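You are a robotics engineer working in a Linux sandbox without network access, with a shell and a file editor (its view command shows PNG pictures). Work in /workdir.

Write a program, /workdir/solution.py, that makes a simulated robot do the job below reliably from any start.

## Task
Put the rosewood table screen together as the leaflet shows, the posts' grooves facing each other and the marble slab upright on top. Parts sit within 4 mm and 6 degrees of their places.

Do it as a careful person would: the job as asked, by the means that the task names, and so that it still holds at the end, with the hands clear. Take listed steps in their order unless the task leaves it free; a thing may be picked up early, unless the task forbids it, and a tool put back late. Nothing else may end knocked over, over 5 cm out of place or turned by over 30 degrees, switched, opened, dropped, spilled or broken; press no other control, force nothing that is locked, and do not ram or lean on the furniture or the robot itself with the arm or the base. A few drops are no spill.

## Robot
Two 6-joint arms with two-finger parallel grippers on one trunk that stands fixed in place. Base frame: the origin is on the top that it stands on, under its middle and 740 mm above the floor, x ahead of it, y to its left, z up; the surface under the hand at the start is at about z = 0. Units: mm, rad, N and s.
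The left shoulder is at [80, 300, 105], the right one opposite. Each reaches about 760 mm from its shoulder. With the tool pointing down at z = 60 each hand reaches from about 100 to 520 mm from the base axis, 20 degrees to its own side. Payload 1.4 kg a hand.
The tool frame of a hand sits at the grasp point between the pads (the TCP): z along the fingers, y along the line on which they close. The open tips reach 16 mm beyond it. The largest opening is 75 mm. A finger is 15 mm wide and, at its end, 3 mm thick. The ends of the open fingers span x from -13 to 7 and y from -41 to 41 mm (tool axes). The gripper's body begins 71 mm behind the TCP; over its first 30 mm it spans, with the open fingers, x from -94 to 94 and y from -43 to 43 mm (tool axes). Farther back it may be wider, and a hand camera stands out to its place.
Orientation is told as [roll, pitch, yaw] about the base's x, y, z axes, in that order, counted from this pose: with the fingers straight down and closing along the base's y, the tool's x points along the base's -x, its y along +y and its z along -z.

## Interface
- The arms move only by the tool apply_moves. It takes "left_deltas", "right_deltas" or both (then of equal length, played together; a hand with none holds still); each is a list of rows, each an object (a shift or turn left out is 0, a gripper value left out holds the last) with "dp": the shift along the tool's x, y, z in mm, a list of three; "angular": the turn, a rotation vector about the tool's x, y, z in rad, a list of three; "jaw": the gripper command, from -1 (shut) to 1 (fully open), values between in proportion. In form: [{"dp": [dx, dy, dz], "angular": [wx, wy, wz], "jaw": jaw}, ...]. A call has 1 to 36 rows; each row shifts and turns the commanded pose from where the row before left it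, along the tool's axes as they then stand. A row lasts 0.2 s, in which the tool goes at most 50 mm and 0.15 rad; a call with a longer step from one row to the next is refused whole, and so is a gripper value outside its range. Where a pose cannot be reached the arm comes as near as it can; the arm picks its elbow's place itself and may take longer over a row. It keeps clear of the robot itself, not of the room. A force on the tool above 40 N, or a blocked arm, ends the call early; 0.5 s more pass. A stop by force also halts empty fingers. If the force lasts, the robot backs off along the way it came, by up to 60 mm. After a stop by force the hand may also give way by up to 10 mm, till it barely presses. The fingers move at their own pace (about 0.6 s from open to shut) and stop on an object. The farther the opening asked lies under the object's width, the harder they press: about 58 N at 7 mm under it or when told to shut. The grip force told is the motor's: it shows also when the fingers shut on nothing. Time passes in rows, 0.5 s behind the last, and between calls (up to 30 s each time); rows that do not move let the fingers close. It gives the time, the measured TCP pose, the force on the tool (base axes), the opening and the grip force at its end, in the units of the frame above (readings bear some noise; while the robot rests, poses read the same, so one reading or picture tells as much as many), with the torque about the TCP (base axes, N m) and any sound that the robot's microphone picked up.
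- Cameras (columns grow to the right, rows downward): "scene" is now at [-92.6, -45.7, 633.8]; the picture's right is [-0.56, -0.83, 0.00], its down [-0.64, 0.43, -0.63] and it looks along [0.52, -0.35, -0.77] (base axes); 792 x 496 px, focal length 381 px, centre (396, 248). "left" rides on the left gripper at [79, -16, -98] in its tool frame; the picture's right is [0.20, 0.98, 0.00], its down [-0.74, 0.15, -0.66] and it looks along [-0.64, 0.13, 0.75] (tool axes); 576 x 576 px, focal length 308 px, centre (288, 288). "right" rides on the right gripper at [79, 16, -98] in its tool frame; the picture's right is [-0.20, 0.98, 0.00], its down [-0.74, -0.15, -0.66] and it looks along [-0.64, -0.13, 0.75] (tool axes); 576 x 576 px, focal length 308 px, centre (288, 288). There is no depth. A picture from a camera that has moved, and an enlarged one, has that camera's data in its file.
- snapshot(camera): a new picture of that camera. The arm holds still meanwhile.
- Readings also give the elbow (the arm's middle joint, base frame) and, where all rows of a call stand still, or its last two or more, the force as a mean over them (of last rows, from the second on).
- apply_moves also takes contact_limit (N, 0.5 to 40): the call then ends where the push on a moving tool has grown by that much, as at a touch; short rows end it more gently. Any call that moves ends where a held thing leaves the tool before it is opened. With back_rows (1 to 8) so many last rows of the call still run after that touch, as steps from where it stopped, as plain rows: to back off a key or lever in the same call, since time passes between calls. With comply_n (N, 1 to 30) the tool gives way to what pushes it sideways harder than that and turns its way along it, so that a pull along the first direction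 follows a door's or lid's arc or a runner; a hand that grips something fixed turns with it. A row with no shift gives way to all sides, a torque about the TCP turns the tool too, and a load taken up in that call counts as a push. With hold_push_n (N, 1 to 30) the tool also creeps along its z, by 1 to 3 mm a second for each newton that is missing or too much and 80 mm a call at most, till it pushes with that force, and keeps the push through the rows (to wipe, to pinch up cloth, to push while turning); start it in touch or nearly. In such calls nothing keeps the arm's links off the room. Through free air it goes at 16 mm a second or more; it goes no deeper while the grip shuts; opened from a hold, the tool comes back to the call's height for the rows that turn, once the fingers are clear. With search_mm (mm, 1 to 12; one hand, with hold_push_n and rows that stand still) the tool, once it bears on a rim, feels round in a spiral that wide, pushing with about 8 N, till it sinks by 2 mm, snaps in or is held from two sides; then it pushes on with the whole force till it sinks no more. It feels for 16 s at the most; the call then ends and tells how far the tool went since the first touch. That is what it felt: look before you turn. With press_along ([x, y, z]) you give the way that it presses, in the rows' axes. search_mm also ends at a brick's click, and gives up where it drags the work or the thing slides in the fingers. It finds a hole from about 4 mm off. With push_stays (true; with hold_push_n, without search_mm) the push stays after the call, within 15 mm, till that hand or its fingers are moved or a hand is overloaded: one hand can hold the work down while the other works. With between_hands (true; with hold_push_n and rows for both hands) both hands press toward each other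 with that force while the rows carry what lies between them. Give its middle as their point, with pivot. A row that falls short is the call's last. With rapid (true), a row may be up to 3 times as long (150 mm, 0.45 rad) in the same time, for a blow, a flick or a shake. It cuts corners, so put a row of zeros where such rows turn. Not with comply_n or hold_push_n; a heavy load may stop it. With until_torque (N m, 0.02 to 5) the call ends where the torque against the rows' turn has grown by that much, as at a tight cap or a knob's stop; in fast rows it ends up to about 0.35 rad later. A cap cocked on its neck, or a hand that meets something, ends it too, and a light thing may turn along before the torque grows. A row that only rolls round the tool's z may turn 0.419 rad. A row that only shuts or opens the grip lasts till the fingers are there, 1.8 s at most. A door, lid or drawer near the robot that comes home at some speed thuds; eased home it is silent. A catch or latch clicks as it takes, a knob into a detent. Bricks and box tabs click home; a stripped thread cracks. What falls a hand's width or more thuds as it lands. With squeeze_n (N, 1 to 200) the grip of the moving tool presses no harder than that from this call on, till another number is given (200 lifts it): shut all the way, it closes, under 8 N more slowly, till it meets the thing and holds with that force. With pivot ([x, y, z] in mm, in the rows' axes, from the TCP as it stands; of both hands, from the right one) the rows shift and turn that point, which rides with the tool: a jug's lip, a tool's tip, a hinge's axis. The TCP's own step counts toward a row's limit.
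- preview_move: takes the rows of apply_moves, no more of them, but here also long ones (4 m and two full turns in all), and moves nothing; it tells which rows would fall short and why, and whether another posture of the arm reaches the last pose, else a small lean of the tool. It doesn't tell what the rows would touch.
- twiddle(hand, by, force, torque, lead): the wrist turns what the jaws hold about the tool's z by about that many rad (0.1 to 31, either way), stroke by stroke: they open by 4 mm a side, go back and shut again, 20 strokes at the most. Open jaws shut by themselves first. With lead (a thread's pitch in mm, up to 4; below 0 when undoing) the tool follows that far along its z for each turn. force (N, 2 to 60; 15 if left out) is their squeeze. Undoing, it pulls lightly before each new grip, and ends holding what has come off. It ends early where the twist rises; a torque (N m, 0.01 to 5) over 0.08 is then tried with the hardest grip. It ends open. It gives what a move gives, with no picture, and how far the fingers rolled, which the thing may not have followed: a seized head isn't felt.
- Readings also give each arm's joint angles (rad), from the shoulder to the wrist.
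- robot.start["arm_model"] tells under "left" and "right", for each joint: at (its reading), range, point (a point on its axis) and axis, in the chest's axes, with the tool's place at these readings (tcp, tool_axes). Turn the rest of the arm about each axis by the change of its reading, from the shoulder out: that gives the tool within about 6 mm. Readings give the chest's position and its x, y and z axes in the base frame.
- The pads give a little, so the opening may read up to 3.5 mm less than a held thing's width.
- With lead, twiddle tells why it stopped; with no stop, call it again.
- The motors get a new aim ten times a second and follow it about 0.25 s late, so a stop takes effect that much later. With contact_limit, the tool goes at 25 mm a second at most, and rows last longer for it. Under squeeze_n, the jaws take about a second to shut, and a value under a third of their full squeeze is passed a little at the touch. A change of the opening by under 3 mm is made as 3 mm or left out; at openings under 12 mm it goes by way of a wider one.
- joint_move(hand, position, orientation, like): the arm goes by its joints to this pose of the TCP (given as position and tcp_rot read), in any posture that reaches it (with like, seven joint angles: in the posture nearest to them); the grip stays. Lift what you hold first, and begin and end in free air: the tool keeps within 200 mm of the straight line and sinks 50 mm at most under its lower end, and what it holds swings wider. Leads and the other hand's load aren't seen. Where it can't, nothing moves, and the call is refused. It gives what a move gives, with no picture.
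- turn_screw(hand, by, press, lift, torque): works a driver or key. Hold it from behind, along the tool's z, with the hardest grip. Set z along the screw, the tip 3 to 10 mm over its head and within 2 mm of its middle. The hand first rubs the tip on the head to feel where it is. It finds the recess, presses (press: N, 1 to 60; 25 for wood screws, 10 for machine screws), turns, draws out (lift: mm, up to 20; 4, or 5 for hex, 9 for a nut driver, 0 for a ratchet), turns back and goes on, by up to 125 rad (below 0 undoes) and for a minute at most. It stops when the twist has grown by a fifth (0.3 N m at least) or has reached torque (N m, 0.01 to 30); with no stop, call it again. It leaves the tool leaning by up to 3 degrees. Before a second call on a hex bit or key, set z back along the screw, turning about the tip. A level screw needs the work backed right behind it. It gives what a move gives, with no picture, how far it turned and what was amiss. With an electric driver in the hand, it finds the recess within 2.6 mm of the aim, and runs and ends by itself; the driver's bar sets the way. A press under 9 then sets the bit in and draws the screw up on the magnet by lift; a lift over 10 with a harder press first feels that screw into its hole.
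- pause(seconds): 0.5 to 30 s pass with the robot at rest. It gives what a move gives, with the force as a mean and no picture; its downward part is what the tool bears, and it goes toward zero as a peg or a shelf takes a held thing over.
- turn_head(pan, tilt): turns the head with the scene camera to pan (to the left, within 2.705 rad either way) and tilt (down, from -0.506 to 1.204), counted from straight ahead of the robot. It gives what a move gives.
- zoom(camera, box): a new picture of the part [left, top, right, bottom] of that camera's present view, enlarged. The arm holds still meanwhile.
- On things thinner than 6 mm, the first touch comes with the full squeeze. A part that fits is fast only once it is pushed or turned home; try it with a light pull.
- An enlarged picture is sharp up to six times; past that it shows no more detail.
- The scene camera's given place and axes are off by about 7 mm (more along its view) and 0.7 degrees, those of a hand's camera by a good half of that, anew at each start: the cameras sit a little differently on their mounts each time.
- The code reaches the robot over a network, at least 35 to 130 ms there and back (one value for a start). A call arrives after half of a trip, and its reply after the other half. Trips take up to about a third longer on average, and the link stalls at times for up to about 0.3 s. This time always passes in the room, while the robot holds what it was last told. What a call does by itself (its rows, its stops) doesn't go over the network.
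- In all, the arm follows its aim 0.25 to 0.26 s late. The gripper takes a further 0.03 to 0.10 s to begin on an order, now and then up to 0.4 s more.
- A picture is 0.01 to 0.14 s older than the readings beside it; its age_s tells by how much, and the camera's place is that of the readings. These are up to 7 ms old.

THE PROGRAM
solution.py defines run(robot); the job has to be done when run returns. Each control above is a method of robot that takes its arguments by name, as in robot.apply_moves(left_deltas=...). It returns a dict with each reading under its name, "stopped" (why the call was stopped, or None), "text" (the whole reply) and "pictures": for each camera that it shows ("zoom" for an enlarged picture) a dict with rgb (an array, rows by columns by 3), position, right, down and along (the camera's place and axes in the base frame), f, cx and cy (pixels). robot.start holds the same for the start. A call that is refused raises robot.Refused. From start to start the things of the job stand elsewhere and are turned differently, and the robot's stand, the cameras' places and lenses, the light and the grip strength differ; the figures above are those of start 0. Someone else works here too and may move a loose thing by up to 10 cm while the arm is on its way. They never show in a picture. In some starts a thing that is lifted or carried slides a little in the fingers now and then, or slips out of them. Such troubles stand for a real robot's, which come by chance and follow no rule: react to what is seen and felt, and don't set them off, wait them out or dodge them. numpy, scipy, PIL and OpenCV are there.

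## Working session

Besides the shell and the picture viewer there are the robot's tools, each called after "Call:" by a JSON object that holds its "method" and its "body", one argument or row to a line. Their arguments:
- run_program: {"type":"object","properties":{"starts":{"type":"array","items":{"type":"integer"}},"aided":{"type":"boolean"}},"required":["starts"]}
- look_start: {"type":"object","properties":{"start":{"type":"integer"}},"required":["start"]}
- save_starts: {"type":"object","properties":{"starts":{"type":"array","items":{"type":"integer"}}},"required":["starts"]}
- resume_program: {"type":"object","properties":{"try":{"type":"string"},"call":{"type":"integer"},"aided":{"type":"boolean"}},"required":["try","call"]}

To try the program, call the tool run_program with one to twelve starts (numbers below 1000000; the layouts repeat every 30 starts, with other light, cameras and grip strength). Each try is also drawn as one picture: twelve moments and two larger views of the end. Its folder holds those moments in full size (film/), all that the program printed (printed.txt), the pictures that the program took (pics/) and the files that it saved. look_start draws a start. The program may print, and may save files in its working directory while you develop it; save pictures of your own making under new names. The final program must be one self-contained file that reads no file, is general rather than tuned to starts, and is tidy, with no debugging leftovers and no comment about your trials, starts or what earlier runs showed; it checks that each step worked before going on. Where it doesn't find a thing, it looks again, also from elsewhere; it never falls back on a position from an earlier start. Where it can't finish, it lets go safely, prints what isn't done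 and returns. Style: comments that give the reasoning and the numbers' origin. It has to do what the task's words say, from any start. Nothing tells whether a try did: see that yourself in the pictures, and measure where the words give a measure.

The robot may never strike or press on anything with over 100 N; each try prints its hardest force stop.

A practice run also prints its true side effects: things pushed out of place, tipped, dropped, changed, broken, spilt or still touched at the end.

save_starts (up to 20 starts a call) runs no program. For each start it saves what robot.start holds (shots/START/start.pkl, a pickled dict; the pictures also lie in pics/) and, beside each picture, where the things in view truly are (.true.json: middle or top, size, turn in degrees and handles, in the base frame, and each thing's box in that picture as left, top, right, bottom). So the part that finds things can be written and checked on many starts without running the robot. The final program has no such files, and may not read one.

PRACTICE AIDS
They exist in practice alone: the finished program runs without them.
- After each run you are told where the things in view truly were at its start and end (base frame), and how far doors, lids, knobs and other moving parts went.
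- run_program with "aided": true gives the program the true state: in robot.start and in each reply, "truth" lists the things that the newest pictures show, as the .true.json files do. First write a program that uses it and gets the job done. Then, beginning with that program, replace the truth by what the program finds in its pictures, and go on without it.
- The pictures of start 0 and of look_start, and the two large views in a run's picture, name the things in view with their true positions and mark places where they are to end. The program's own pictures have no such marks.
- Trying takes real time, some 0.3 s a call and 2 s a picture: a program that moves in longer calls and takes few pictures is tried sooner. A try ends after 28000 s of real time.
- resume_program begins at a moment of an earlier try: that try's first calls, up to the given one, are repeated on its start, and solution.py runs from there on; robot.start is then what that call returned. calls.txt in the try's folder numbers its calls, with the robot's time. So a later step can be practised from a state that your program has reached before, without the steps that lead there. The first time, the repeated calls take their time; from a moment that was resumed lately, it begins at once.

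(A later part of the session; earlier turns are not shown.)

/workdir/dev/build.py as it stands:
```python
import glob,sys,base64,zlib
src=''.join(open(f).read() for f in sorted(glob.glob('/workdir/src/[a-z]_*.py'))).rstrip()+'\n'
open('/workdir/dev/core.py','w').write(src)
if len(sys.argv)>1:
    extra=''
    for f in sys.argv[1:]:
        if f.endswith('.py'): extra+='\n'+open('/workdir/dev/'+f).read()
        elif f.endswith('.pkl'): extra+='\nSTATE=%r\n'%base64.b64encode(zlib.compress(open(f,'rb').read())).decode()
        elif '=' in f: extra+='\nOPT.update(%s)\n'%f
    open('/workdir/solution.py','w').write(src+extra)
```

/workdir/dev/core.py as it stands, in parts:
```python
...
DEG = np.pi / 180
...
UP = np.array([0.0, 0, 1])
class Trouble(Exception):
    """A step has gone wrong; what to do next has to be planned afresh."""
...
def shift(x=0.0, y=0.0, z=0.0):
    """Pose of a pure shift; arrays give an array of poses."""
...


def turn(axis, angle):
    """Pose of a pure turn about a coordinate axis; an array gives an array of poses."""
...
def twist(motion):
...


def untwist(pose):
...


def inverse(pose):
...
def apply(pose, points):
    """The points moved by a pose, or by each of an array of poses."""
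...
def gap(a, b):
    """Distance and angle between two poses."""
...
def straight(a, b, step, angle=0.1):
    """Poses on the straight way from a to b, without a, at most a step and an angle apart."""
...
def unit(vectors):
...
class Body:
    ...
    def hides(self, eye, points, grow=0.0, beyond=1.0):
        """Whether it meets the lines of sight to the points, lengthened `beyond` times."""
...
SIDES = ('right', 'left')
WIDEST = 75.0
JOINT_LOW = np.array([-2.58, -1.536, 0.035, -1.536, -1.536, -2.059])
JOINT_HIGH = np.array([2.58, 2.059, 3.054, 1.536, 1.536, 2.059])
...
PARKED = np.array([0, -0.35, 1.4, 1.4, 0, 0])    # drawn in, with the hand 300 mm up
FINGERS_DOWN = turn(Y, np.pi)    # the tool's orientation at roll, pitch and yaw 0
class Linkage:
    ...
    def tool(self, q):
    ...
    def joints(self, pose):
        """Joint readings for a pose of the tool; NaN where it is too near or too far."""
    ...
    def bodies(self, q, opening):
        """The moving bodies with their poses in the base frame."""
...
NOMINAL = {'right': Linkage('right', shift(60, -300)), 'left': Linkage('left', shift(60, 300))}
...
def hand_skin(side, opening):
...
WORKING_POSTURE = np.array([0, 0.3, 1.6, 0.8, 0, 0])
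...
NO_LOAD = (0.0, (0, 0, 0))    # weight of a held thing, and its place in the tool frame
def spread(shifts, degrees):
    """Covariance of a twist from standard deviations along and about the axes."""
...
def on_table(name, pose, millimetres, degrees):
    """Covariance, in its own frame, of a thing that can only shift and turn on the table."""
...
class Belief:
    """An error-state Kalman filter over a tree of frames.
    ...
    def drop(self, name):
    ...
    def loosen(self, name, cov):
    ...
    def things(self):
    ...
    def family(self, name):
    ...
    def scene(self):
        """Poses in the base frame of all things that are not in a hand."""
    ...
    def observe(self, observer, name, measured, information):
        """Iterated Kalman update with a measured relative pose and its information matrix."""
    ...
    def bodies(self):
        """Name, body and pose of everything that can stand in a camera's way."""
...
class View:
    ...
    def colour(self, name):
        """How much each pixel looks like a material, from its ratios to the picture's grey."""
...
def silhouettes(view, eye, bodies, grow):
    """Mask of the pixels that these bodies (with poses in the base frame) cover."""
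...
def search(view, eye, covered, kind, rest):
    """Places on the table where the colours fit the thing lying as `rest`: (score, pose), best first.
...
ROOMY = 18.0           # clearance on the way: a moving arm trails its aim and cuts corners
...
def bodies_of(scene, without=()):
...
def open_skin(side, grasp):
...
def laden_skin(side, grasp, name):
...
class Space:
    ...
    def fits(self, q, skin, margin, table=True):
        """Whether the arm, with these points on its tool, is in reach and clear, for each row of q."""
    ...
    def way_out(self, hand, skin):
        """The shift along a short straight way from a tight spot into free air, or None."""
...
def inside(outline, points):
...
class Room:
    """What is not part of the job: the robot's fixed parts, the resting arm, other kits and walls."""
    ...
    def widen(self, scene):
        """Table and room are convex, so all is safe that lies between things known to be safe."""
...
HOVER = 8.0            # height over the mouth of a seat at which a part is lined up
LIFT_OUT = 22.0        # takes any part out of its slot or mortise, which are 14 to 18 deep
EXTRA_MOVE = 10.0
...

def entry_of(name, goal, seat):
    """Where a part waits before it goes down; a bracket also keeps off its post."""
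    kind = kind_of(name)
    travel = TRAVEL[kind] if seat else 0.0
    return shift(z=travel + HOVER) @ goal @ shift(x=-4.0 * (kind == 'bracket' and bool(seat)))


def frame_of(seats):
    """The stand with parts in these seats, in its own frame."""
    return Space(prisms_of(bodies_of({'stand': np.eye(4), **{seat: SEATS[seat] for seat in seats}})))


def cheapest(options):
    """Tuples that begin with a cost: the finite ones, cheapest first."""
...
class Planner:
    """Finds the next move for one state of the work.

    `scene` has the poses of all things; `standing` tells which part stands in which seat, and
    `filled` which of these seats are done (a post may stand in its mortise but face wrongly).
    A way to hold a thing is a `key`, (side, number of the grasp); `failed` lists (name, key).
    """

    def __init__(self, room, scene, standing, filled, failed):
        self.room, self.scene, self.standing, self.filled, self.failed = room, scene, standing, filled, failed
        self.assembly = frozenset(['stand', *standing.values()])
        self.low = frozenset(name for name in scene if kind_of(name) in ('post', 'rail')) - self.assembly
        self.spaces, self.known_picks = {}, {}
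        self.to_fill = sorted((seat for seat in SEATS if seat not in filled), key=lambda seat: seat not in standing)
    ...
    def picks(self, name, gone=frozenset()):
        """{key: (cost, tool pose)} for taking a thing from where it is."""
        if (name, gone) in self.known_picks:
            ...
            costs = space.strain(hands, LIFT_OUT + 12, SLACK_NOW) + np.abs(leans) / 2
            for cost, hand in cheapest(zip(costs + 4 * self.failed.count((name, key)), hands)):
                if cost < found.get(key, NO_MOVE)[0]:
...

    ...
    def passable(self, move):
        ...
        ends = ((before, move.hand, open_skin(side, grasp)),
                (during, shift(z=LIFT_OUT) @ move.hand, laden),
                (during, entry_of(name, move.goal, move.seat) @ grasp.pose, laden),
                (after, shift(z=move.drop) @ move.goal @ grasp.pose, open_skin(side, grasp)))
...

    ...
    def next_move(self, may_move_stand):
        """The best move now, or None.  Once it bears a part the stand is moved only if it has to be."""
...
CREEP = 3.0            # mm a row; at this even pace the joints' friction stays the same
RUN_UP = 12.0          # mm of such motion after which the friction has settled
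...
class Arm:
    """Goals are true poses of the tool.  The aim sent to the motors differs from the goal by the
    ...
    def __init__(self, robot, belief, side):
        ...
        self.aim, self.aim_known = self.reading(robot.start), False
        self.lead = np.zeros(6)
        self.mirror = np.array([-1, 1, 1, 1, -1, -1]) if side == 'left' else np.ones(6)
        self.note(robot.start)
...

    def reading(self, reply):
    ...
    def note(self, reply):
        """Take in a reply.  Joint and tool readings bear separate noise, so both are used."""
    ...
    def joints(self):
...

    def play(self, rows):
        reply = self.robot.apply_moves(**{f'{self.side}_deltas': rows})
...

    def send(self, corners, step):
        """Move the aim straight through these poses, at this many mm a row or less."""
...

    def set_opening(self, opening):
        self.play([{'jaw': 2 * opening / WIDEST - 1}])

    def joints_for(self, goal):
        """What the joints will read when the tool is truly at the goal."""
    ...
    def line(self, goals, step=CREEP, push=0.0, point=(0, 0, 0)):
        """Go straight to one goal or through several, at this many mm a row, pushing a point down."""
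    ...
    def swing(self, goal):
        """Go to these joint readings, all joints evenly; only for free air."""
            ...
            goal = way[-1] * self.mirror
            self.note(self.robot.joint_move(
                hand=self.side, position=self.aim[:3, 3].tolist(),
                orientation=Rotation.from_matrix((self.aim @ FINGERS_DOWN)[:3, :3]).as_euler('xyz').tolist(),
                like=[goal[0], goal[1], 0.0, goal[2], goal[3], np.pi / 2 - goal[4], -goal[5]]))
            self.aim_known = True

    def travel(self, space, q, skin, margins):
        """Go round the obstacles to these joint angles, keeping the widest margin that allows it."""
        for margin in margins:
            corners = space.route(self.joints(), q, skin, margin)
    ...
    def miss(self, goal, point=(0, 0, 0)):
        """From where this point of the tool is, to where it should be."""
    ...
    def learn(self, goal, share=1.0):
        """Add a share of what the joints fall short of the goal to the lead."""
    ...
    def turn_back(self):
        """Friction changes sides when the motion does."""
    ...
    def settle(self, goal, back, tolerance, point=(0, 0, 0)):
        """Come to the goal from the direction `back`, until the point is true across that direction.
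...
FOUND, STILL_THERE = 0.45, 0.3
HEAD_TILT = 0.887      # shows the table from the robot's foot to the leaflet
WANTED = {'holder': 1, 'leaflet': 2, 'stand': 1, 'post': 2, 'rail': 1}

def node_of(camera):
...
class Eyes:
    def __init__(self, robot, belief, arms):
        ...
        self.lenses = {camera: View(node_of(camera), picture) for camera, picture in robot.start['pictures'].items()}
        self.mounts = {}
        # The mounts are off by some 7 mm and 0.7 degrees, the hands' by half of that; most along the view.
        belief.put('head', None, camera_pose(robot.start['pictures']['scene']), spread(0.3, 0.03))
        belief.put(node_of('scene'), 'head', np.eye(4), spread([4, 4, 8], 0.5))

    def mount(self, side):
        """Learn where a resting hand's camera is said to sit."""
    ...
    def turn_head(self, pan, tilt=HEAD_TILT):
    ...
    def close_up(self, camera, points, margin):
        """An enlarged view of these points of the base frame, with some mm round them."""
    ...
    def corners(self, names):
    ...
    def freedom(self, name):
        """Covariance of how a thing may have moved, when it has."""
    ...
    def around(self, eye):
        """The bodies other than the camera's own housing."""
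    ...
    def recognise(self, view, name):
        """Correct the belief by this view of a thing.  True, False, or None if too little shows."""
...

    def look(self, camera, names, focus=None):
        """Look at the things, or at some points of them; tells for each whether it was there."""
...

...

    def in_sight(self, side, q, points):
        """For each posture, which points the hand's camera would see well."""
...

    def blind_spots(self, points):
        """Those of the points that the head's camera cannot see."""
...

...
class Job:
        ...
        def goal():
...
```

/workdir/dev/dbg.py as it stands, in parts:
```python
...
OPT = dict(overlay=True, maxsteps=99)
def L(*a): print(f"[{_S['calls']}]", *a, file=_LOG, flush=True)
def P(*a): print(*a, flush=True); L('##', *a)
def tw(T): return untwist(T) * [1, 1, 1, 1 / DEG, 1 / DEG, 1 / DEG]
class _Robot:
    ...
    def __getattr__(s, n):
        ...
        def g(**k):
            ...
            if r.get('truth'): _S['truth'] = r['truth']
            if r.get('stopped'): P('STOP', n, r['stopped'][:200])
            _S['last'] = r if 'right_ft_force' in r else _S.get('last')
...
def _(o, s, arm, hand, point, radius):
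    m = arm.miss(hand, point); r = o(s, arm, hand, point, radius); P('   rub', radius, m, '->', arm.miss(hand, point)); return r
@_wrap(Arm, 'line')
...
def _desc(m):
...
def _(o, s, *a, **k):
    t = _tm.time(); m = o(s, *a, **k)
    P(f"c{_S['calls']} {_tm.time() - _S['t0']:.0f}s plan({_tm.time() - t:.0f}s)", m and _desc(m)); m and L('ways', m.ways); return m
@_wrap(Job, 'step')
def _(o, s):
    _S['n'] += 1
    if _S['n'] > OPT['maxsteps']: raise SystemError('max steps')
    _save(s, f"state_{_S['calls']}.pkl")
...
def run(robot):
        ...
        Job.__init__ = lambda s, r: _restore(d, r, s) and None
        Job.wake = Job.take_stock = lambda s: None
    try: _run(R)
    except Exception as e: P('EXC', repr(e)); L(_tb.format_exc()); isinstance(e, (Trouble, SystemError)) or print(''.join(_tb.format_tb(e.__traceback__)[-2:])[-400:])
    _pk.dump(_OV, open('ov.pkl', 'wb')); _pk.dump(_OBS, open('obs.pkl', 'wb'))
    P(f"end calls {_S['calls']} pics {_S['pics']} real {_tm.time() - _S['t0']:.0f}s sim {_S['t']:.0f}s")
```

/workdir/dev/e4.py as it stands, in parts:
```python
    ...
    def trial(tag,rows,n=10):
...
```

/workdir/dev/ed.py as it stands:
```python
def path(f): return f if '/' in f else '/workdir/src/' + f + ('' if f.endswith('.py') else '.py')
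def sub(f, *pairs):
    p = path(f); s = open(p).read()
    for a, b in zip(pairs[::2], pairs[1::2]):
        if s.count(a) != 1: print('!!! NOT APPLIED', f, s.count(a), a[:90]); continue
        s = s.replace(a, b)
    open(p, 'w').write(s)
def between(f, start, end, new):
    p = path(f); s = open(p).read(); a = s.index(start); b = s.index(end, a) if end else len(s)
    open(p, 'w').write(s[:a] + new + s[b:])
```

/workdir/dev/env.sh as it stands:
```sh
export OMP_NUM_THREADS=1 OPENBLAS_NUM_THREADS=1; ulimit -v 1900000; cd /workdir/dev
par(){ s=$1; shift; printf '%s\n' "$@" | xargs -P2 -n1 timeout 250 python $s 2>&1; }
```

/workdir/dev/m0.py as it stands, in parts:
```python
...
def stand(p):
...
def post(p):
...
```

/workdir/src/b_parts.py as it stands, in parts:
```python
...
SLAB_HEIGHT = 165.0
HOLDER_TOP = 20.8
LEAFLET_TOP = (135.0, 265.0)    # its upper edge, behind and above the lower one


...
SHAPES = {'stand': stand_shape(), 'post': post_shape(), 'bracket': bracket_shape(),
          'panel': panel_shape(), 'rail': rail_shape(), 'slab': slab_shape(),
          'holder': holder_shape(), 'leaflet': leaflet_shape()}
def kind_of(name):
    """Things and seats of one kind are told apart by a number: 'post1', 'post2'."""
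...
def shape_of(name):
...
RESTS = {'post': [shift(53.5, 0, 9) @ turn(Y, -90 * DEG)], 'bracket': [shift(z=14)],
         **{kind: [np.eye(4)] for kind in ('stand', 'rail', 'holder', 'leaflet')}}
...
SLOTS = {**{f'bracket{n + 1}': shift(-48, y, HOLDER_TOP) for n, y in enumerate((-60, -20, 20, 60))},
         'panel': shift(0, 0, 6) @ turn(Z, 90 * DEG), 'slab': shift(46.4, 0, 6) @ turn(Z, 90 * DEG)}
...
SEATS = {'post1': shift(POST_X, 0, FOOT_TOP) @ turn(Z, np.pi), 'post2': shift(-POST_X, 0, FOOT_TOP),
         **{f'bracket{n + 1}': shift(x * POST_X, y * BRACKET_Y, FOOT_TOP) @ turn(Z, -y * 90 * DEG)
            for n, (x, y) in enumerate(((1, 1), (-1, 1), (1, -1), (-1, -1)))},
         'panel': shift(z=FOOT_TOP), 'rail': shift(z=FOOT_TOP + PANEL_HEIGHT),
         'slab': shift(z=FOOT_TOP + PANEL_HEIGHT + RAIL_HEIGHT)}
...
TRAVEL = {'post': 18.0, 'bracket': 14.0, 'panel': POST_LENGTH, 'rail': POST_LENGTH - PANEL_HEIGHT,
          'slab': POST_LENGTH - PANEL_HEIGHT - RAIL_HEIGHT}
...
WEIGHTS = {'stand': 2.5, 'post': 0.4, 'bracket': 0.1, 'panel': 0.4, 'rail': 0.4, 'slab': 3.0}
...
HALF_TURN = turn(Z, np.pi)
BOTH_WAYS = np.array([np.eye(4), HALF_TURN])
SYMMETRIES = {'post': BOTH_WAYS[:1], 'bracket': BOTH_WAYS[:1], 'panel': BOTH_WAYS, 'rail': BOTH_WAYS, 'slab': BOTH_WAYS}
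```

```bash
. /workdir/dev/env.sh; cat > ../src/j_job.py <<'EOF'
# ---------------------------------------------------------------------------------------------
# The job
# ---------------------------------------------------------------------------------------------

PRACTICE_VIEWS = 6
PUSH = 2.5             # N; enough to overcome the joints' friction and slide down a chamfer
RUB_RADII = (2.5, 3.0, 3.5, 4.5, 4.5, 6.0, 6.0)    # friction takes about 2 mm off each
SEATED = 3.0, 4.5 * DEG    # three quarters of what the task allows
MOST_STEPS, MOST_TROUBLES = 45, 12

# A place for a part: its pose in the parent's frame, how far above that it is let go, and the
# ways from there into free air for the laden hand and for the open one.
Spot = namedtuple('Spot', 'parent pose drop laden_way open_way')


class Job:
    def __init__(self, robot):
        self.belief = Belief()
        self.arms = {side: Arm(robot, self.belief, side) for side in SIDES}
        self.eyes = Eyes(robot, self.belief, self.arms)
        self.room = self.working = None
        self.practised, self.failed = set(), []
        self.steps = self.stand_moves = self.troubles = 0

    # ----- Getting about

    def space(self, side):
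        return self.room.space(side, bodies_of(self.belief.scene()))

    def go(self, side, q, skin):
        if not self.arms[side].travel(self.space(side), q, skin, (ROOMY, 12.0, 6.0)):
            raise Trouble(f'the {side} arm finds no free way')

    def use(self, side):
        """Only one arm is out at a time."""
        if self.working not in (None, side):
            opening = round(self.arms[self.working].opening())
            self.go(self.working, self.room.parked[self.working], hand_skin(self.working, opening))
        self.working = side

    def wake(self):
        """Draw both arms in, out of the head camera's way."""
        parked, reach = {}, []
        for side, arm in self.arms.items():
            start = arm.joints()
            parked[side] = np.r_[start[0], PARKED[1:]]
            reach += [apply(pose, body.corners) for q in (start, parked[side])
                      for body, pose in NOMINAL[side].bodies(q, WIDEST)]
            # Up first: the hand may start right behind the slab.
            arm.swing(start - [0, 0.3, 0, 0, 0, 0])
            arm.swing(parked[side])
            self.eyes.mount(side)
        self.room = Room(self.belief, parked, np.vstack(reach))

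    def withdraw(self):
        """From wherever the working arm is: set down what it holds, back out and draw it in."""
        if self.working is None:
            return
        side, belief = self.working, self.belief
        arm = self.arms[side]
        for name in belief.family(side)[1:]:
            if arm.opening() > 3.0:
                lowest = self.eyes.corners([name])[:, 2].min()
                self.lower(arm, shift(z=-lowest) @ arm.pose(), np.zeros(3), 0.0, ())
            self.eyes.forget(name)
        belief.load[side] = NO_LOAD
        if arm.squeezing:
            arm.set_opening(min(arm.opening() + 12, WIDEST))
        self.back_out(arm, hand_skin(side, round(arm.opening())))
        self.use(None)

    def back_out(self, arm, skin):
        hand = arm.pose()
        way = self.space(arm.side).way_out(hand, skin)
        arm.turn_back()
        arm.line(shift(*(40 * UP if way is None else way)) @ hand, 5.0)

    # ----- Finding things

    def take_stock(self):
        """Check what is known and find what is missing: with the head's camera, then with a hand's."""
        self.eyes.review()
        self.eyes.survey()
        if 'stand' in self.belief.parent or 'holder' in self.belief.parent:
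            self.room.widen(self.belief.scene())
            self.look_round()
        if self.eyes.lacking():
            raise Trouble(f"not found: {', '.join(self.eyes.lacking())}")
        self.room.widen(self.belief.scene())

    def look_round(self):
        """Look into the head camera's blind spots, beginning near the things that are known."""
        table = np.mgrid[0:600:30, -630:631:30, 5:6].reshape(3, -1).T.astype(float)
        table = table[inside(self.room.limits, table)]
        middle = self.belief.pose('stand' if 'stand' in self.belief.parent else 'holder')[:3, 3]
        worth = np.exp(-np.linalg.norm(table - middle, axis=1) / 200) * (0.1 + self.eyes.hidden(table))
        for _ in range(6):
            if not self.eyes.lacking():
                return
            options = []
            for side in SIDES:
                q = self.free_postures(side)
                merit = self.eyes.in_sight(side, q, table) @ worth
                options.append((merit.max(), side, q[np.argsort(-merit)]))
            _, side, q = max(options, key=lambda option: option[0])
            self.peek(side, q)
            worth[self.eyes.in_sight(side, self.arms[side].joints()[None], table)[0]] *= 0.25

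    def free_postures(self, side):
        """Random postures with the hand pointing down and so clear that the arm's errors do not matter."""
        q = np.random.default_rng(self.troubles).uniform(JOINT_LOW + 0.2, JOINT_HIGH - 0.2, (150000, 6))
        tools = NOMINAL[side].tool(q)
        q = q[(tools[:, 2, 2] < -0.4) & (np.abs(tools[:, 2, 3] - 180) < 80)
              & (np.abs(NOMINAL[side].joints(tools) - q).max(1) < 1e-6)]
        return q[self.space(side).fits(q, hand_skin(side, WIDEST)[::9], 45.0)]

    def peek(self, side, postures):
        """Look from the first of the postures that the arm can get to."""
        self.use(side)
        space = self.space(side)
        if any(self.arms[side].travel(space, q, hand_skin(side, WIDEST), (35.0, ROOMY)) for q in postures[:20]):
            self.eyes.glance(side)

    def practise(self, side):
        """Look at the stand or the holder from very different postures, to learn the arm's errors."""
        q = self.free_postures(side)
        marks = np.array([self.belief.pose(name)[:3, 3] + 20 * UP for name in ('stand', 'holder')])
        q = q[self.eyes.in_sight(side, q, marks).any(1)]
        chosen = [WORKING_POSTURE]
        for _ in range(min(PRACTICE_VIEWS, len(q))):
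            chosen.append(q[np.min([np.linalg.norm(q - other, axis=1) for other in chosen], 0).argmax()])
        del chosen[0]
        while chosen:
            here = self.arms[side].joints()
            nearest = chosen.pop(np.argmin([np.linalg.norm(here - other) for other in chosen]))
            self.peek(side, q[np.argsort(np.linalg.norm(q - nearest, axis=1))])
        self.practised.add(side)

    def must_see(self, side, names):
        """Look with the hand's camera; what is not there, nor for the head's camera, is lost."""
        for name, seen in self.eyes.look(side, names).items():
            if seen is False and not self.eyes.look('scene', [name])[name]:
                if self.belief.parent[name] != side:
                    self.eyes.forget(name)
                raise Trouble(f'the {name} is not where it was')

    # ----- Handling

    def grip(self, move, spot):
        name, side, grasp = move[:3]
        arm, belief = self.arms[side], self.belief
        names = [spot.parent, name] if spot.parent else [name]
        on_part, way = inverse(belief.pose(name)) @ move.hand, spot.open_way

        def hand(back=0.0):
            return shift(*back * unit(way)) @ belief.pose(name) @ on_part

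        arm.set_opening(grasp.opening)
        self.go(side, arm.joints_for(hand(np.linalg.norm(way))), open_skin(side, grasp))
        self.must_see(side, names)
        arm.line(hand(22.0), 10.0)
        self.must_see(side, names)
        arm.settle(hand(RUN_UP), way, 1.2)
        arm.line(hand())
        if np.linalg.norm(arm.miss(hand())) > 2.0:
            arm.learn(hand())
            arm.line(hand())
        arm.set_opening(0.0)
        if not holds(arm, grasp):
            raise Trouble(f'the grip on the {name} is {arm.opening():.0f} mm wide')
        # The pads have centred the thing and squared it up.
        off = untwist(inverse(arm.pose()) @ belief.pose(name) @ grasp.pose)
        belief.put(name, side, twist(off * [1, 0, 1, 0, 1, 0]) @ inverse(grasp.pose), spread(0.1, 0.1))
        belief.loosen(name, 0.25 * self.eyes.freedom(name))

    def lift(self, move, spot):
        """Take the held part straight up out of the spot, and on into free air."""
        name, side = move[:2]
        arm, belief = self.arms[side], self.belief
        belief.load[side] = WEIGHTS[kind_of(name)], belief.local[name][:3] @ [*shape_of(name).centre, 1]
        entry = entry_of(name, belief.pose(spot.parent) @ spot.pose, spot.parent == 'stand')
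        lifted = shift(z=max(entry[2, 3] - belief.pose(name)[2, 3], 0) + 3) @ arm.pose()
        arm.turn_back()
        arm.line(lifted)
        arm.line(shift(*spot.laden_way) @ lifted, 8.0)
        self.must_see(side, [name])

    def rub(self, arm, hand, point, radius):
        """Rub a part that has stopped short once round its place, with a light push straight down."""
        here = shift(z=-arm.miss(hand, point)[2]) @ hand
        angles = np.linspace(0, 3 * np.pi, 16)
        radii = radius * np.minimum(1, np.minimum(angles, angles[::-1]) / 1.5)
        arm.line(shift(radii * np.cos(angles), radii * np.sin(angles)) @ here, CREEP, PUSH, point)

    def lower(self, arm, hand, point, mouth, radii):
        """Creep down to a pose of the hand; returns how far above its place the point is left.

        `mouth` is the height at which the part enters something.  The arm is so soft that an aim
        a few millimetres below a touch presses with a few newtons.
        """
        radii, height = list(radii), -arm.miss(hand, point)[2]
        while height > 0.8:
            aimed = mouth - 5.0 if height > mouth - 1.5 > 4.0 else max(height - 15.0, -2.5)
            arm.line(shift(z=aimed) @ hand)
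            before, height = height, -arm.miss(hand, point)[2]
            if aimed < 0 and height < 2.0:
                break
            while height - aimed > (3.0 if before - aimed < 14 else 5.0) and height > 2.0:
                if not radii:
                    return height
                self.rub(arm, hand, point, radii.pop(0))
                height = -arm.miss(hand, point)[2]
        return height

    def put(self, move, spot):
        """Carry the held part to a spot and let it down; tells whether it went home."""
        name, side, grasp = move[:3]
        arm, belief = self.arms[side], self.belief
        names = [name, spot.parent] if spot.parent else [name]
        mouth = {None: 0.0, 'holder': SLOT_DEPTH, 'stand': TRAVEL.get(kind_of(name))}[spot.parent]

        def hand(height):
            return shift(z=height) @ belief.pose(spot.parent) @ spot.pose @ inverse(belief.local[name])

        def entry():
            pose = entry_of(name, belief.pose(spot.parent) @ spot.pose, spot.parent == 'stand')
            return pose @ inverse(belief.local[name])

        def foot():
            lowest = apply(spot.pose, shape_of(name).corners)[:, 2].min()
            return (belief.local[name] @ inverse(spot.pose) @ [*spot.pose[:2, 3], lowest, 1])[:3]

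        self.go(side, arm.joints_for(shift(*spot.laden_way) @ entry()), laden_skin(side, grasp, name))
        self.must_see(side, names)
        arm.line(shift(z=6) @ entry(), 8.0)
        if spot.parent:
            self.must_see(side, names)
            arm.settle(hand(mouth + HOVER), UP, 1.0, foot())
            # The hand's camera judges distance along its view poorly; the head's looks across it.
            self.eyes.look('scene', names)
        self.must_see(side, names)
        arm.settle(hand(mouth + HOVER), UP, 1.0 if spot.parent else 2.0, foot())
        height = self.lower(arm, hand(spot.drop), foot(), mouth - spot.drop, RUB_RADII if spot.parent else ())
        return height < 3.0

    def let_go(self, move, spot):
        name, side, grasp = move[:3]
        arm, belief = self.arms[side], self.belief
        belief.load[side], end = NO_LOAD, arm.pose()
        arm.line(end)    # takes the push off
        belief.put(name, spot.parent, spot.pose, spread(0.2, 0.2))
        belief.loosen(name, 0.25 * self.eyes.freedom(name))
        arm.set_opening(grasp.opening)
        arm.turn_back()
        arm.line(shift(*20 * unit(spot.open_way)) @ end)
        arm.line(shift(*spot.open_way) @ end, 8.0)
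        self.must_see(side, [spot.parent, name] if spot.parent else [name])

    def carry(self, move, source, target):
        """Take the held part to the target; if it will not go in, back to where it came from."""
        arm, at = self.arms[move.side], source
        for spot in (target, target, source):
            try:
                if at:
                    self.lift(move, at)
                else:
                    self.back_out(arm, laden_skin(move.side, move.grasp, move.name))
                at = None
                if spot.parent in (None, *self.belief.parent):
                    at = spot
                    if self.put(move, spot):
                        break
                    print(f'The {move.name} does not go home.')
            except Trouble as trouble:
                if not holds(arm, move.grasp):
                    raise
                print(f'Trouble: {trouble}.')
                at = None
        else:
            raise Trouble(f'the {move.name} can be put nowhere')
        self.let_go(move, spot)
        if spot is source:
            raise Trouble(f'the {move.name} had to be put back')

    def drag(self, move, target):
        """Slide the stand with its parts to the target."""
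        arm, belief = self.arms[move.side], self.belief
        start = belief.pose('stand')
        way = np.concatenate([start[None], straight(start, target.pose, 20, 0.1)]) @ inverse(belief.local['stand'])
        try:
            arm.line(np.concatenate([shift(z=1) @ way, way[-1:]]), 6.0)
        finally:
            pose = belief.pose('stand')
            pose = shift(*pose[:2, 3]) @ turn(Z, np.arctan2(pose[1, 0], pose[0, 0]))
            belief.put('stand', None, pose, on_table('stand', pose, 4, 3))
        self.let_go(move, target._replace(pose=pose))

    # ----- The whole

    def progress(self):
        """Which part stands in which seat, and which of these seats are done."""
        standing, filled = {}, set()
        for name in self.belief.family('stand')[1:]:
            pose, kind = self.belief.local[name], kind_of(name)
            seat = min((seat for seat in SEATS if kind_of(seat) == kind), key=lambda seat: gap(SEATS[seat], pose)[0])
            standing[seat] = name
            if any(np.less(gap(SEATS[seat] @ symmetry, pose), SEATED).all() for symmetry in SYMMETRIES[kind]):
                filled.add(seat)
        return standing, filled

    def undone(self):
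        return [seat for seat in SEATS if seat not in self.progress()[1]]

    def step(self):
        """Plan the next move from what is believed now, and make it."""
        belief, (standing, filled) = self.belief, self.progress()
        self.steps += 1
        move = Planner(self.room, belief.scene(), standing, filled, self.failed).next_move(self.stand_moves < 4)
        if move is None:
            raise Trouble('no way is found to go on')
        self.use(move.side)
        if move.side not in self.practised:
            return self.practise(move.side)
        origin, parent = belief.parent[move.name], 'stand' if move.seat else None
        source = Spot(origin, inverse(belief.pose(origin)) @ move.hand @ inverse(move.grasp.pose), 0, *move.ways[1::-1])
        target = Spot(parent, inverse(belief.pose(parent)) @ move.goal, move.drop, *move.ways[2:])
        self.stand_moves += move.name == 'stand'
        # A grasp that has led to trouble costs more the next time.
        self.failed.append((move.name, move.side, move.grasp))
        self.grip(move, source)
        if move.name == 'stand' and standing:
            self.drag(move, target)
        else:
            self.carry(move, source, target)
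        self.failed.pop()

    def work(self):
        """Step by step; after any trouble, and at the end, draw back and see how things stand."""
        while self.troubles < MOST_TROUBLES:
            try:
                self.withdraw()
                self.take_stock()
                if not self.undone() or self.steps >= MOST_STEPS:
                    return
                while self.undone() and self.steps < MOST_STEPS:
                    self.step()
            except Trouble as trouble:
                self.troubles += 1
                print(f'Trouble: {trouble}.')


def holds(arm, grasp):
    """The pads give by up to 3.5 mm."""
    return -3.5 < arm.opening() - grasp.width < 2.0


def run(robot):
    job = Job(robot)
    try:
        job.wake()
        job.work()
        job.withdraw()
    except Trouble as trouble:
        print(f'Trouble: {trouble}.')
    print(f"Not done: {', '.join(job.undone())}." if job.undone() else 'The screen is put together.')
EOF
python - <<'EOF'
from ed import *
sub('b_parts', "HOLDER_TOP = 20.8\n", "HOLDER_TOP = 20.8\nSLOT_DEPTH = 14.8\n")
between('g_plan', 'def entry_of', 'def frame_of', '''def entry_of(name, pose, seated):
    """Where a part waits before it goes down to this pose; a bracket also keeps off its post."""
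    kind = kind_of(name)
    if not seated:
        return shift(z=LIFT_OUT) @ pose
    return shift(z=TRAVEL[kind] + HOVER) @ pose @ shift(x=-4.0 * (kind == 'bracket'))


''')
sub('g_plan', "LIFT_OUT = 22.0        # takes any part out of its slot or mortise, which are 14 to 18 deep", "LIFT_OUT = SLOT_DEPTH + HOVER",
 "(during, shift(z=LIFT_OUT) @ move.hand, laden),", "(during, entry_of(name, move.hand @ inverse(grasp.pose), name in self.standing.values()) @ grasp.pose, laden),",
 "entry_of(name, move.goal, move.seat) @ grasp.pose", "entry_of(name, move.goal, bool(move.seat)) @ grasp.pose",
 "            for cost, hand in cheapest(zip(costs + 4 * self.failed.count((name, key)), hands)):", "            costs += 4 * sum(tried[:2] == (name, side) and tried[2] is grasp for tried in self.failed)\n            for cost, hand in cheapest(zip(costs, hands)):",
 "`failed` lists (name, key).", "`failed` lists the\n    (name, side, grasp) that have led to trouble.")
sub('h_arm', "        self.lead = np.zeros(6)\n        self.mirror", "        self.lead, self.squeezing = np.zeros(6), False\n        self.mirror",
 "    def set_opening(self, opening):\n", "    def set_opening(self, opening):\n        self.squeezing = opening == 0\n")
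sub('h_arm', '''            self.note(self.robot.joint_move(
                hand=self.side, position=self.aim[:3, 3].tolist(),
                orientation=Rotation.from_matrix((self.aim @ FINGERS_DOWN)[:3, :3]).as_euler('xyz').tolist(),
                like=[goal[0], goal[1], 0.0, goal[2], goal[3], np.pi / 2 - goal[4], -goal[5]]))
            self.aim_known = True
''', '''            self.aim_known = True
            self.order('joint_move', hand=self.side, position=self.aim[:3, 3].tolist(),
                       orientation=Rotation.from_matrix((self.aim @ FINGERS_DOWN)[:3, :3]).as_euler('xyz').tolist(),
                       like=[goal[0], goal[1], 0.0, goal[2], goal[3], np.pi / 2 - goal[4], -goal[5]])
''')
between('h_arm', '    def play(self', '    def send(self', '''    def order(self, control, **arguments):
        try:
            reply = getattr(self.robot, control)(**arguments)
        except self.robot.Refused as refusal:
            self.aim, self.aim_known = self.nominal.tool(self.joints()), False
            raise Trouble(f'the {self.side} arm refused a move: {refusal}') from None
        if reply['stopped']:
            self.aim, self.aim_known = self.reading(reply), False
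        self.note(reply)
        if reply['stopped']:
            raise Trouble(f"the {self.side} arm was {reply['stopped']}")

    def play(self, rows):
        self.order('apply_moves', **{f'{self.side}_deltas': rows})

''')
# eyes
sub('i_eyes', "WANTED = {'holder': 1, 'leaflet': 2, 'stand': 1, 'post': 2, 'rail': 1}", "THINGS = ('holder', 'leaflet1', 'leaflet2', 'stand', 'post1', 'post2', 'rail', *SLOTS)",
 "        self.mounts = {}\n", "        self.mounts = {}\n        self.contents = {'holder': SLOTS}    # what stands in the things that are yet to be found\n")
between('i_eyes', '    def look(self', '    def in_sight', '''    def look(self, camera, names):
        """Look at the things in one picture; tells for each whether it was there."""
        doubt = max(np.sqrt(self.belief.doubt(node_of(camera), name).diagonal()[:3].max()) for name in names)
        points = self.corners([member for name in names for member in self.belief.family(name)])
        view = self.close_up(camera, points, 14 + 2.5 * doubt)
        return {name: self.recognise(view, name) for name in names}

    def forget(self, name):
        self.contents[name] = {member: self.belief.local[member] for member in self.belief.family(name)[1:]}
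        self.belief.drop(name)

    def review(self):
        """Look again at all that is known, and forget what has gone."""
        for name in self.belief.things():
            if kind_of(name) != 'leaflet' and self.belief.parent.get(name, '') is None:
                for member, seen in self.look('scene', self.belief.family(name)).items():
                    if seen is False and member in self.belief.parent:
                        self.forget(member)

    def missing(self, kind=None):
        """The things to be looked for; what stands in a missing thing will be found with it."""
        elsewhere = [member for name, members in self.contents.items() if name not in self.belief.parent
                     for member in members]
        return [name for name in THINGS if kind in (None, kind_of(name))
                and name not in self.belief.parent and name not in elsewhere]

    def lacking(self):
        """A leaflet is only an obstacle, and one that the head cannot see is out of the way."""
        return [name for name in self.missing() if kind_of(name) != 'leaflet']

    def suppose(self, name, parent, pose):
        self.belief.put(name, parent, pose, spread(0.1, 0.1))
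        self.belief.loosen(name, self.freedom(name))
        for member, place in self.contents.get(name, {}).items():
            self.belief.put(member, name, place, spread([0.7, 0.7, 0.3], 0.8))

    def identify(self, camera, guesses):
        """Enlarge the place of these guesses (kind, parent, pose) and take the one that fits best."""
        points = [apply(self.belief.pose(parent) @ pose, SHAPES[kind].corners) for kind, parent, pose in guesses]
        view, trials = self.close_up(camera, np.vstack(points), 30), []
        for kind, parent, pose in guesses:
            for name in self.missing(kind)[:1]:
                self.suppose(name, parent, pose)
                fit = self.fit(view, name)
                if fit and fit.shown > 0.35 and fit.support > FOUND:
                    trials.append((fit, name, parent, pose))
                self.belief.drop(name)
        if trials:
            fit, name, *place = max(trials, key=lambda trial: trial[0].support)
            self.suppose(name, *place)
            self.belief.observe(view.camera, name, fit.pose, fit.information)

    def try_usual_places(self, camera):
        """A lost part may well be in its slot or in its seat."""
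        for parent, places in (('holder', SLOTS), ('stand', SEATS)):
            for seat, pose in places.items():
                kind = kind_of(seat)
                taken = any(gap(pose, self.belief.local[name])[0] < 10 for name in self.belief.family(parent)[1:])
                if parent in self.belief.parent and self.missing(kind) and not taken:
                    poses = pose @ turn(Z, np.arange(4 if kind == 'post' else 1) * 90 * DEG)
                    self.identify(camera, [(kind, parent, turned) for turned in poses])

    def survey(self):
        """Search the whole table with the head's camera."""
        if not self.lacking():
            return
        shots = [(self.turn_head(pan), self.belief.pose('head')) for pan in (0.35, -0.7)]
        for kind in dict.fromkeys(map(kind_of, THINGS)):
            for view, head in shots:
                self.comb('scene', view, head @ self.belief.local[view.camera], kind)
        self.try_usual_places('scene')

    def glance(self, side):
        """Take in all that a hand's camera sees."""
        view = self.view(side)
        for name in THINGS:
            if kind_of(name) != 'leaflet' and self.belief.parent.get(name, '') is None:
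                self.recognise(view, name)
        for kind in dict.fromkeys(map(kind_of, self.lacking())):
            self.comb(side, view, self.belief.pose(view.camera), kind)

''')
between('i_eyes', '    def blind_spots', None, '''    def hidden(self, points):
        """Which of the points the head's camera cannot see."""
        eye = self.belief.pose(node_of('scene'))[:3, 3]
        hidden = np.zeros(len(points), bool)
        for _, body, pose in self.belief.bodies():
            hidden |= body.hides(apply(inverse(pose), eye[None])[0], apply(inverse(pose), points), 5.0)
            hidden &= ~body.holds(apply(inverse(pose), points), 5.0)
        return hidden

    def comb(self, camera, view, eye, kind):
        """Try the likeliest places for a missing kind of thing in one view."""
        if not self.missing(kind):
            return
        covered = silhouettes(view, eye, [piece[1:] for piece in self.around(eye)], 1)
        found = [place for rest in RESTS.get(kind, ()) for place in search(view, eye, covered, kind, rest)]
        tried = []
        for score, pose in sorted(found, key=lambda place: -place[0]):
            if not self.missing(kind) or len(tried) > 2 or score < LIKELY.get(kind, 0.5):
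                break
            centre = (pose @ [*SHAPES[kind].centre, 1])[None, :3]
            taken = any(shape_of(name).holds(apply(inverse(at), centre), 12.0)[0]
                        for name, at in self.belief.scene().items())
            if not taken and all(np.linalg.norm(centre - other) > 15 for other in tried):
                tried.append(centre)
                self.identify(camera, [(other, None, guess) for other, guess in look_alikes(kind, pose)])


def look_alikes(kind, pose):
    """Kinds and poses that show much the same patch of colour."""
    centre = shift(*(pose @ [*SHAPES[kind].centre, 1])[:2])
    about = centre @ HALF_TURN @ inverse(centre)
    if kind in ('holder', 'stand'):
        return [(kind, pose), (kind, about @ pose)]
    if kind not in ('post', 'rail'):
        return [(kind, pose)]
    length = pose[:3, Z if kind == 'post' else X]
    lying = centre @ turn(Z, np.arctan2(length[1], length[0]))
    return [('rail', lying @ rest) for rest in RESTS['rail']] + [
        ('post', lying @ end @ rest) for rest in RESTS['post'] for end in BOTH_WAYS]


''')
sub('i_eyes', "HEAD_TILT = 0.887 ", "LIKELY = {'leaflet': 0.15, 'post': 0.62, 'rail': 0.62}    # colour scores worth a closer look; else 0.5\nHEAD_TILT = 0.887 ")
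sub('./dbg.py', "    if _S['n'] > OPT['maxsteps']: raise SystemError('max steps')", "    if _S['n'] > OPT['maxsteps'] or s.troubles > OPT.get('maxtroubles', 4): raise SystemError('max steps')",
 "        Job.wake = Job.take_stock = lambda s: None\n", "        Job.wake = lambda s: None\n        if not OPT.get('stock'):\n            _w, _t = Job.withdraw, Job.take_stock\n            def _once(s): Job.withdraw, Job.take_stock = _w, _t\n            Job.withdraw = lambda s: None; Job.take_stock = _once\n",
 "def P(*a): print(*a, flush=True); L('##', *a)\n", "_print = print\ndef P(*a): _print(*a, flush=True); L('##', *a)\ndef print(*a, **k): _print(*a, **k) if k else P(f\"c{_S['calls']}\", *a)\n",
 """    P(f"c{_S['calls']} {_tm.time() - _S['t0']:.0f}s plan({_tm.time() - t:.0f}s)", m and _desc(m)); m and L('ways', m.ways); return m""",
 """    L(f"## c{_S['calls']} {_tm.time() - _S['t0']:.0f}s plan({_tm.time() - t:.0f}s)", m and _desc(m)); m and L('ways', m.ways); _S.setdefault('seq', []).append(m and m.name[0] + m.name[-1] + m.side[0] + ('' if m.seat else '>')); return m""",
 "P('   rub', radius, m, '->', arm.miss(hand, point))", "L('## rub', radius, m, '->', arm.miss(hand, point)); _S['seq'][-1] += '*'",
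 """P(f"end calls""", """P(*_S.get('seq', [])); P(f"end calls""",
 "if r.get('stopped'): P('STOP', n, r['stopped'][:200])", "if r.get('stopped'): L('## STOP', n, r['stopped'])")
EOF
python build.py dbg.py; python -c "import core"; (sleep 200; ps aux --sort=-%cpu | head -5 | cut -c1-200 > /tmp/ps.txt) > /dev/null 2>&1 &
```

```text
(no output)
```

Call:
{"method": "run_program", "body": {
  "starts": [1,4,8,9]
}}

```text
start 1: the program ran to its end; ended at 1396 s after 722 calls; force stops 0; side effects: none; picture: runs/019_start1/film.png
truly, at the start (base frame, mm): screen stand middle [229.0, -199.0, 14.0], turned -82.0 degrees; grooved post middle [340.0, -385.0, 9.0], turned 86.0 degrees; grooved post middle [280.0, -416.0, 9.0], turned 79.0 degrees; carved bracket middle [145.0, 70.0, 46.0], turned -146.0 degrees; carved bracket middle [167.0, 37.0, 46.0], turned -146.0 degrees; carved bracket middle [190.0, 4.0, 46.0], turned -146.0 degrees; carved bracket middle [212.0, -29.0, 46.0], turned -146.0 degrees; carved panel middle [218.0, 48.0, 25.0], turned -56.0 degrees; cross rail middle [120.0, -441.0, 8.0], turned 80.0 degrees; marble slab middle [256.0, 74.0, 89.0], turned -56.0 degrees; small block middle [378.0, 275.0, 11.0], turned 10.0 degrees; large cap block middle [413.0, 360.0, 18.0], turned -82.0 degrees; small block middle [388.0, 210.0, 11.0], turned -76.0 degrees; small block middle [306.0, 307.0, 11.0], turned -87.0 degrees; leaflet middle [548.0, -311.0, 133.0], turned -109.0 degrees; small block middle [306.0, 239.0, 11.0], turned -99.0 degrees
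truly, at the end (base frame, mm): screen stand middle [331.0, -139.0, 14.0], turned -165.0 degrees; grooved post middle [256.0, -159.0, 82.0], turned 15.0 degrees; grooved post middle [407.0, -119.0, 82.0], turned -165.0 degrees; carved bracket middle [249.0, -131.0, 53.0], turned 105.0 degrees; carved bracket middle [399.0, -90.0, 53.0], turned 105.0 degrees; carved bracket middle [263.0, -187.0, 53.0], turned -75.0 degrees; carved bracket middle [414.0, -147.0, 53.0], turned -75.0 degrees; carved panel middle [235.0, 34.0, 25.0], turned -66.0 degrees; marble slab middle [256.0, 74.0, 89.0], turned -55.0 degrees; small block middle [306.0, 307.0, 11.0], turned -87.0 degrees; small block middle [238.0, 307.0, 11.0], turned 5.0 degrees; small block middle [306.0, 239.0, 11.0], turned -99.0 degrees; small block middle [238.0, 239.0, 11.0], turned -102.0 degrees; small block middle [306.0, 375.0, 11.0], turned -6.0 degrees; small block middle [378.0, 275.0, 11.0], turned 10.0 degrees; large cap block middle [413.0, 360.0, 18.0], turned -82.0 degrees
c255 The bracket3 does not go home.
c408 Trouble: the right arm was stopped in row 4 (right hand): the held thing left the tool; the commanded pose is now the measured one.
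c438 Trouble: not found: panel.
c467 Trouble: not found: panel.
c495 Trouble: not found: panel.
c523 Trouble: not found: panel.
c553 Trouble: not found: panel.
c581 Trouble: not found: panel.
c610 Trouble: not found: panel.
c639 Trouble: not found: panel.
c666 Trouble: not found: panel.
c693 Trouble: not found: panel.
c720 Trouble: not found: panel.
c722 Not done: panel, rail, slab.
sdr> sdr> p1r* p2r* p2r b1r b2r b3r> b3l b3l* sdl> b4l> b4r plr
end calls 722 pics 262 real 1271s sim 1396s

start 4: the program ran to its end; ended at 158 s after 87 calls; force stops 0; side effects: none; picture: runs/019_start4/film.png
truly, at the start (base frame, mm): screen stand middle [254.0, -291.0, 14.0], turned 137.0 degrees; grooved post middle [141.0, -495.0, 9.0], turned 68.0 degrees; grooved post middle [324.0, -572.0, 9.0], turned 81.0 degrees; carved bracket middle [272.0, -1.0, 46.0], turned -166.0 degrees; carved bracket middle [282.0, -40.0, 46.0], turned -166.0 degrees; carved bracket middle [291.0, -79.0, 46.0], turned -166.0 degrees; carved bracket middle [301.0, -118.0, 46.0], turned -166.0 degrees; carved panel middle [333.0, -48.0, 25.0], turned -76.0 degrees; cross rail middle [407.0, -563.0, 8.0], turned -81.0 degrees; marble slab middle [378.0, -37.0, 89.0], turned -76.0 degrees; large cap block middle [413.0, 260.0, 18.0], turned -82.0 degrees; small block middle [306.0, 275.0, 11.0], turned -6.0 degrees; leaflet middle [542.0, -257.0, 133.0], turned -88.0 degrees; column plinth middle [328.0, 400.0, 69.0], turned -90.0 degrees; small block middle [378.0, 175.0, 11.0], turned 10.0 degrees; small block middle [306.0, 207.0, 11.0], turned -87.0 degrees
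truly, at the end (base frame, mm): screen stand middle [238.0, -237.0, 14.0], turned 137.0 degrees; grooved post middle [141.0, -495.0, 9.0], turned 68.0 degrees; grooved post middle [324.0, -572.0, 9.0], turned 81.0 degrees; carved bracket middle [272.0, -1.0, 46.0], turned -166.0 degrees; carved bracket middle [282.0, -40.0, 46.0], turned -166.0 degrees; carved bracket middle [291.0, -79.0, 46.0], turned -166.0 degrees; carved bracket middle [301.0, -118.0, 46.0], turned -166.0 degrees; carved panel middle [333.0, -48.0, 25.0], turned -76.0 degrees; cross rail middle [407.0, -563.0, 8.0], turned -81.0 degrees; marble slab middle [378.0, -37.0, 89.0], turned -76.0 degrees; column plinth middle [328.0, 400.0, 69.0], turned -90.0 degrees; small block middle [306.0, 275.0, 11.0], turned -6.0 degrees; small block middle [238.0, 275.0, 11.0], turned -83.0 degrees; small block middle [306.0, 207.0, 11.0], turned -87.0 degrees; small block middle [238.0, 207.0, 11.0], turned 5.0 degrees; large cap block middle [413.0, 260.0, 18.0], turned -82.0 degrees
c74 Trouble: the stand is not where it was.
EXC PicklingError("Can't pickle <class '<run_path>.Grasp'>: import of module '<run_path>' failed")
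c87 File "solution.py", line 2368, in _
    _save(s, f"state_{_S['calls']}.pkl")
    ~~~~~^^^^^^^^^^^^^^^^^^^^^^^^^^^^^^^
  File "solution.py", line 2389, in _save
    _pk.dump(dict(job=_dump(job), belief=_dump(job.belief), arms=_dump(job.arms), calls=_S['calls']), open(path, 'wb'))
    ~~~~~~~~^^^^^^^^^^^^^^^^^^^^^^^^^^^^^^^^^^^^^^^^^^^^^^^^^^^^^^^^^^^^^^^^^^^^^^^^^^^^^^^^^^^^^^^^^^^^^^^^^^^^^^^^^^^

sdr> sdr>
end calls 87 pics 53 real 222s sim 157s

start 8: the program ran to its end; ended at 777 s after 453 calls; force stops 0; side effects: none; picture: runs/019_start8/film.png
truly, at the start (base frame, mm): screen stand middle [273.0, -202.0, 14.0], turned 74.0 degrees; grooved post middle [174.0, -445.0, 9.0], turned 62.0 degrees; grooved post middle [390.0, -440.0, 9.0], turned 94.0 degrees; carved bracket middle [306.0, 103.0, 46.0], turned -178.0 degrees; carved bracket middle [307.0, 63.0, 46.0], turned -178.0 degrees; carved bracket middle [308.0, 23.0, 46.0], turned -178.0 degrees; carved bracket middle [309.0, -17.0, 46.0], turned -178.0 degrees; carved panel middle [355.0, 44.0, 25.0], turned -88.0 degrees; cross rail middle [116.0, -108.0, 8.0], turned -68.0 degrees; marble slab middle [401.0, 46.0, 89.0], turned -88.0 degrees; small block middle [378.0, 275.0, 11.0], turned 10.0 degrees; large cap block middle [413.0, 360.0, 18.0], turned -82.0 degrees; leaflet middle [532.0, -305.0, 133.0], turned -89.0 degrees; small block middle [388.0, 210.0, 11.0], turned -76.0 degrees; small block middle [306.0, 307.0, 11.0], turned -87.0 degrees; small block middle [306.0, 239.0, 11.0], turned -99.0 degrees
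truly, at the end (base frame, mm): screen stand middle [306.0, -220.0, 14.0], turned -15.0 degrees; grooved post middle [231.0, -199.0, 82.0], turned -17.0 degrees; grooved post middle [381.0, -240.0, 82.0], turned 165.0 degrees; carved bracket middle [389.0, -212.0, 53.0], turned 75.0 degrees; carved bracket middle [223.0, -227.0, 53.0], turned -105.0 degrees; carved bracket middle [238.0, -171.0, 53.0], turned 75.0 degrees; carved bracket middle [373.0, -268.0, 53.0], turned -105.0 degrees; carved panel middle [306.0, -220.0, 47.0], turned 165.0 degrees; cross rail middle [119.0, -107.0, 8.0], turned -68.0 degrees; marble slab middle [402.0, 45.0, 89.0], turned -88.0 degrees; small block middle [306.0, 307.0, 11.0], turned -87.0 degrees; small block middle [238.0, 307.0, 11.0], turned 5.0 degrees; small block middle [306.0, 239.0, 11.0], turned -99.0 degrees; small block middle [306.0, 375.0, 11.0], turned -6.0 degrees; small block middle [238.0, 239.0, 11.0], turned -102.0 degrees; small block middle [378.0, 275.0, 11.0], turned 10.0 degrees
c409 The rail does not go home.
c431 The rail does not go home.
c447 Trouble: the rail had to be put back.
EXC PicklingError("Can't pickle <class '<run_path>.Grasp'>: import of module '<run_path>' failed")
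c453 File "solution.py", line 2368, in _
    _save(s, f"state_{_S['calls']}.pkl")
    ~~~~~^^^^^^^^^^^^^^^^^^^^^^^^^^^^^^^
  File "solution.py", line 2389, in _save
    _pk.dump(dict(job=_dump(job), belief=_dump(job.belief), arms=_dump(job.arms), calls=_S['calls']), open(path, 'wb'))
    ~~~~~~~~^^^^^^^^^^^^^^^^^^^^^^^^^^^^^^^^^^^^^^^^^^^^^^^^^^^^^^^^^^^^^^^^^^^^^^^^^^^^^^^^^^^^^^^^^^^^^^^^^^^^^^^^^^^

sdr> sdr> p1r p2r p2r* b1r b2l b2l* b3r* b4l> b4r plr rlr**************
end calls 453 pics 127 real 861s sim 774s

start 9: the program ran to its end; ended at 412 s after 256 calls; force stops 0; side effects: none; picture: runs/019_start9/film.png
truly, at the start (base frame, mm): screen stand middle [201.0, -191.0, 14.0], turned 83.0 degrees; grooved post middle [162.0, -377.0, 9.0], turned 84.0 degrees; grooved post middle [252.0, -406.0, 9.0], turned 81.0 degrees; carved bracket middle [263.0, 102.0, 46.0], turned 162.0 degrees; carved bracket middle [251.0, 64.0, 46.0], turned 162.0 degrees; carved bracket middle [239.0, 26.0, 46.0], turned 162.0 degrees; carved bracket middle [227.0, -12.0, 46.0], turned 162.0 degrees; carved panel middle [291.0, 30.0, 25.0], turned -108.0 degrees; cross rail middle [394.0, -279.0, 8.0], turned 136.0 degrees; marble slab middle [334.0, 16.0, 89.0], turned -108.0 degrees; small block middle [378.0, 325.0, 11.0], turned 10.0 degrees; small block middle [388.0, 260.0, 11.0], turned -76.0 degrees; small block middle [306.0, 289.0, 11.0], turned -99.0 degrees; small block middle [306.0, 357.0, 11.0], turned -87.0 degrees; large cap block middle [413.0, 410.0, 18.0], turned -82.0 degrees; small block middle [306.0, 425.0, 11.0], turned -6.0 degrees
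truly, at the end (base frame, mm): screen stand middle [262.0, -151.0, 14.0], turned 58.0 degrees; grooved post middle [140.0, -131.0, 9.0], turned 171.0 degrees; grooved post middle [304.0, -84.0, 82.0], turned -122.0 degrees; carved bracket middle [266.0, 157.0, 46.0], turned 157.0 degrees; carved bracket middle [250.0, 120.0, 46.0], turned 157.0 degrees; carved bracket middle [235.0, 83.0, 46.0], turned 157.0 degrees; carved bracket middle [219.0, 47.0, 46.0], turned 157.0 degrees; carved panel middle [286.0, 83.0, 25.0], turned -113.0 degrees; cross rail middle [393.0, -280.0, 8.0], turned 137.0 degrees; marble slab middle [320.0, 69.0, 89.0], turned -113.0 degrees; small block middle [306.0, 289.0, 11.0], turned -99.0 degrees; small block middle [378.0, 325.0, 11.0], turned 10.0 degrees; small block middle [388.0, 260.0, 11.0], turned -76.0 degrees; slotted holder middle [283.0, 85.0, 11.0], turned -113.0 degrees; leaflet middle [609.0, -199.0, 133.0], turned -94.0 degrees
c221 Trouble: the post2 is not where it was.
c226 Trouble: the post2 is not where it was.
c231 Trouble: the stand is not where it was.
c231 Trouble: the post2 can be put nowhere.
EXC PicklingError("Can't pickle <class '<run_path>.Grasp'>: import of module '<run_path>' failed")
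c256 File "solution.py", line 2368, in _
    _save(s, f"state_{_S['calls']}.pkl")
    ~~~~~^^^^^^^^^^^^^^^^^^^^^^^^^^^^^^^
  File "solution.py", line 2389, in _save
    _pk.dump(dict(job=_dump(job), belief=_dump(job.belief), arms=_dump(job.arms), calls=_S['calls']), open(path, 'wb'))
    ~~~~~~~~^^^^^^^^^^^^^^^^^^^^^^^^^^^^^^^^^^^^^^^^^^^^^^^^^^^^^^^^^^^^^^^^^^^^^^^^^^^^^^^^^^^^^^^^^^^^^^^^^^^^^^^^^^^

sdr> sdr> p1r* p1r p2r> p2r p2r
end calls 256 pics 89 real 476s sim 412s
```

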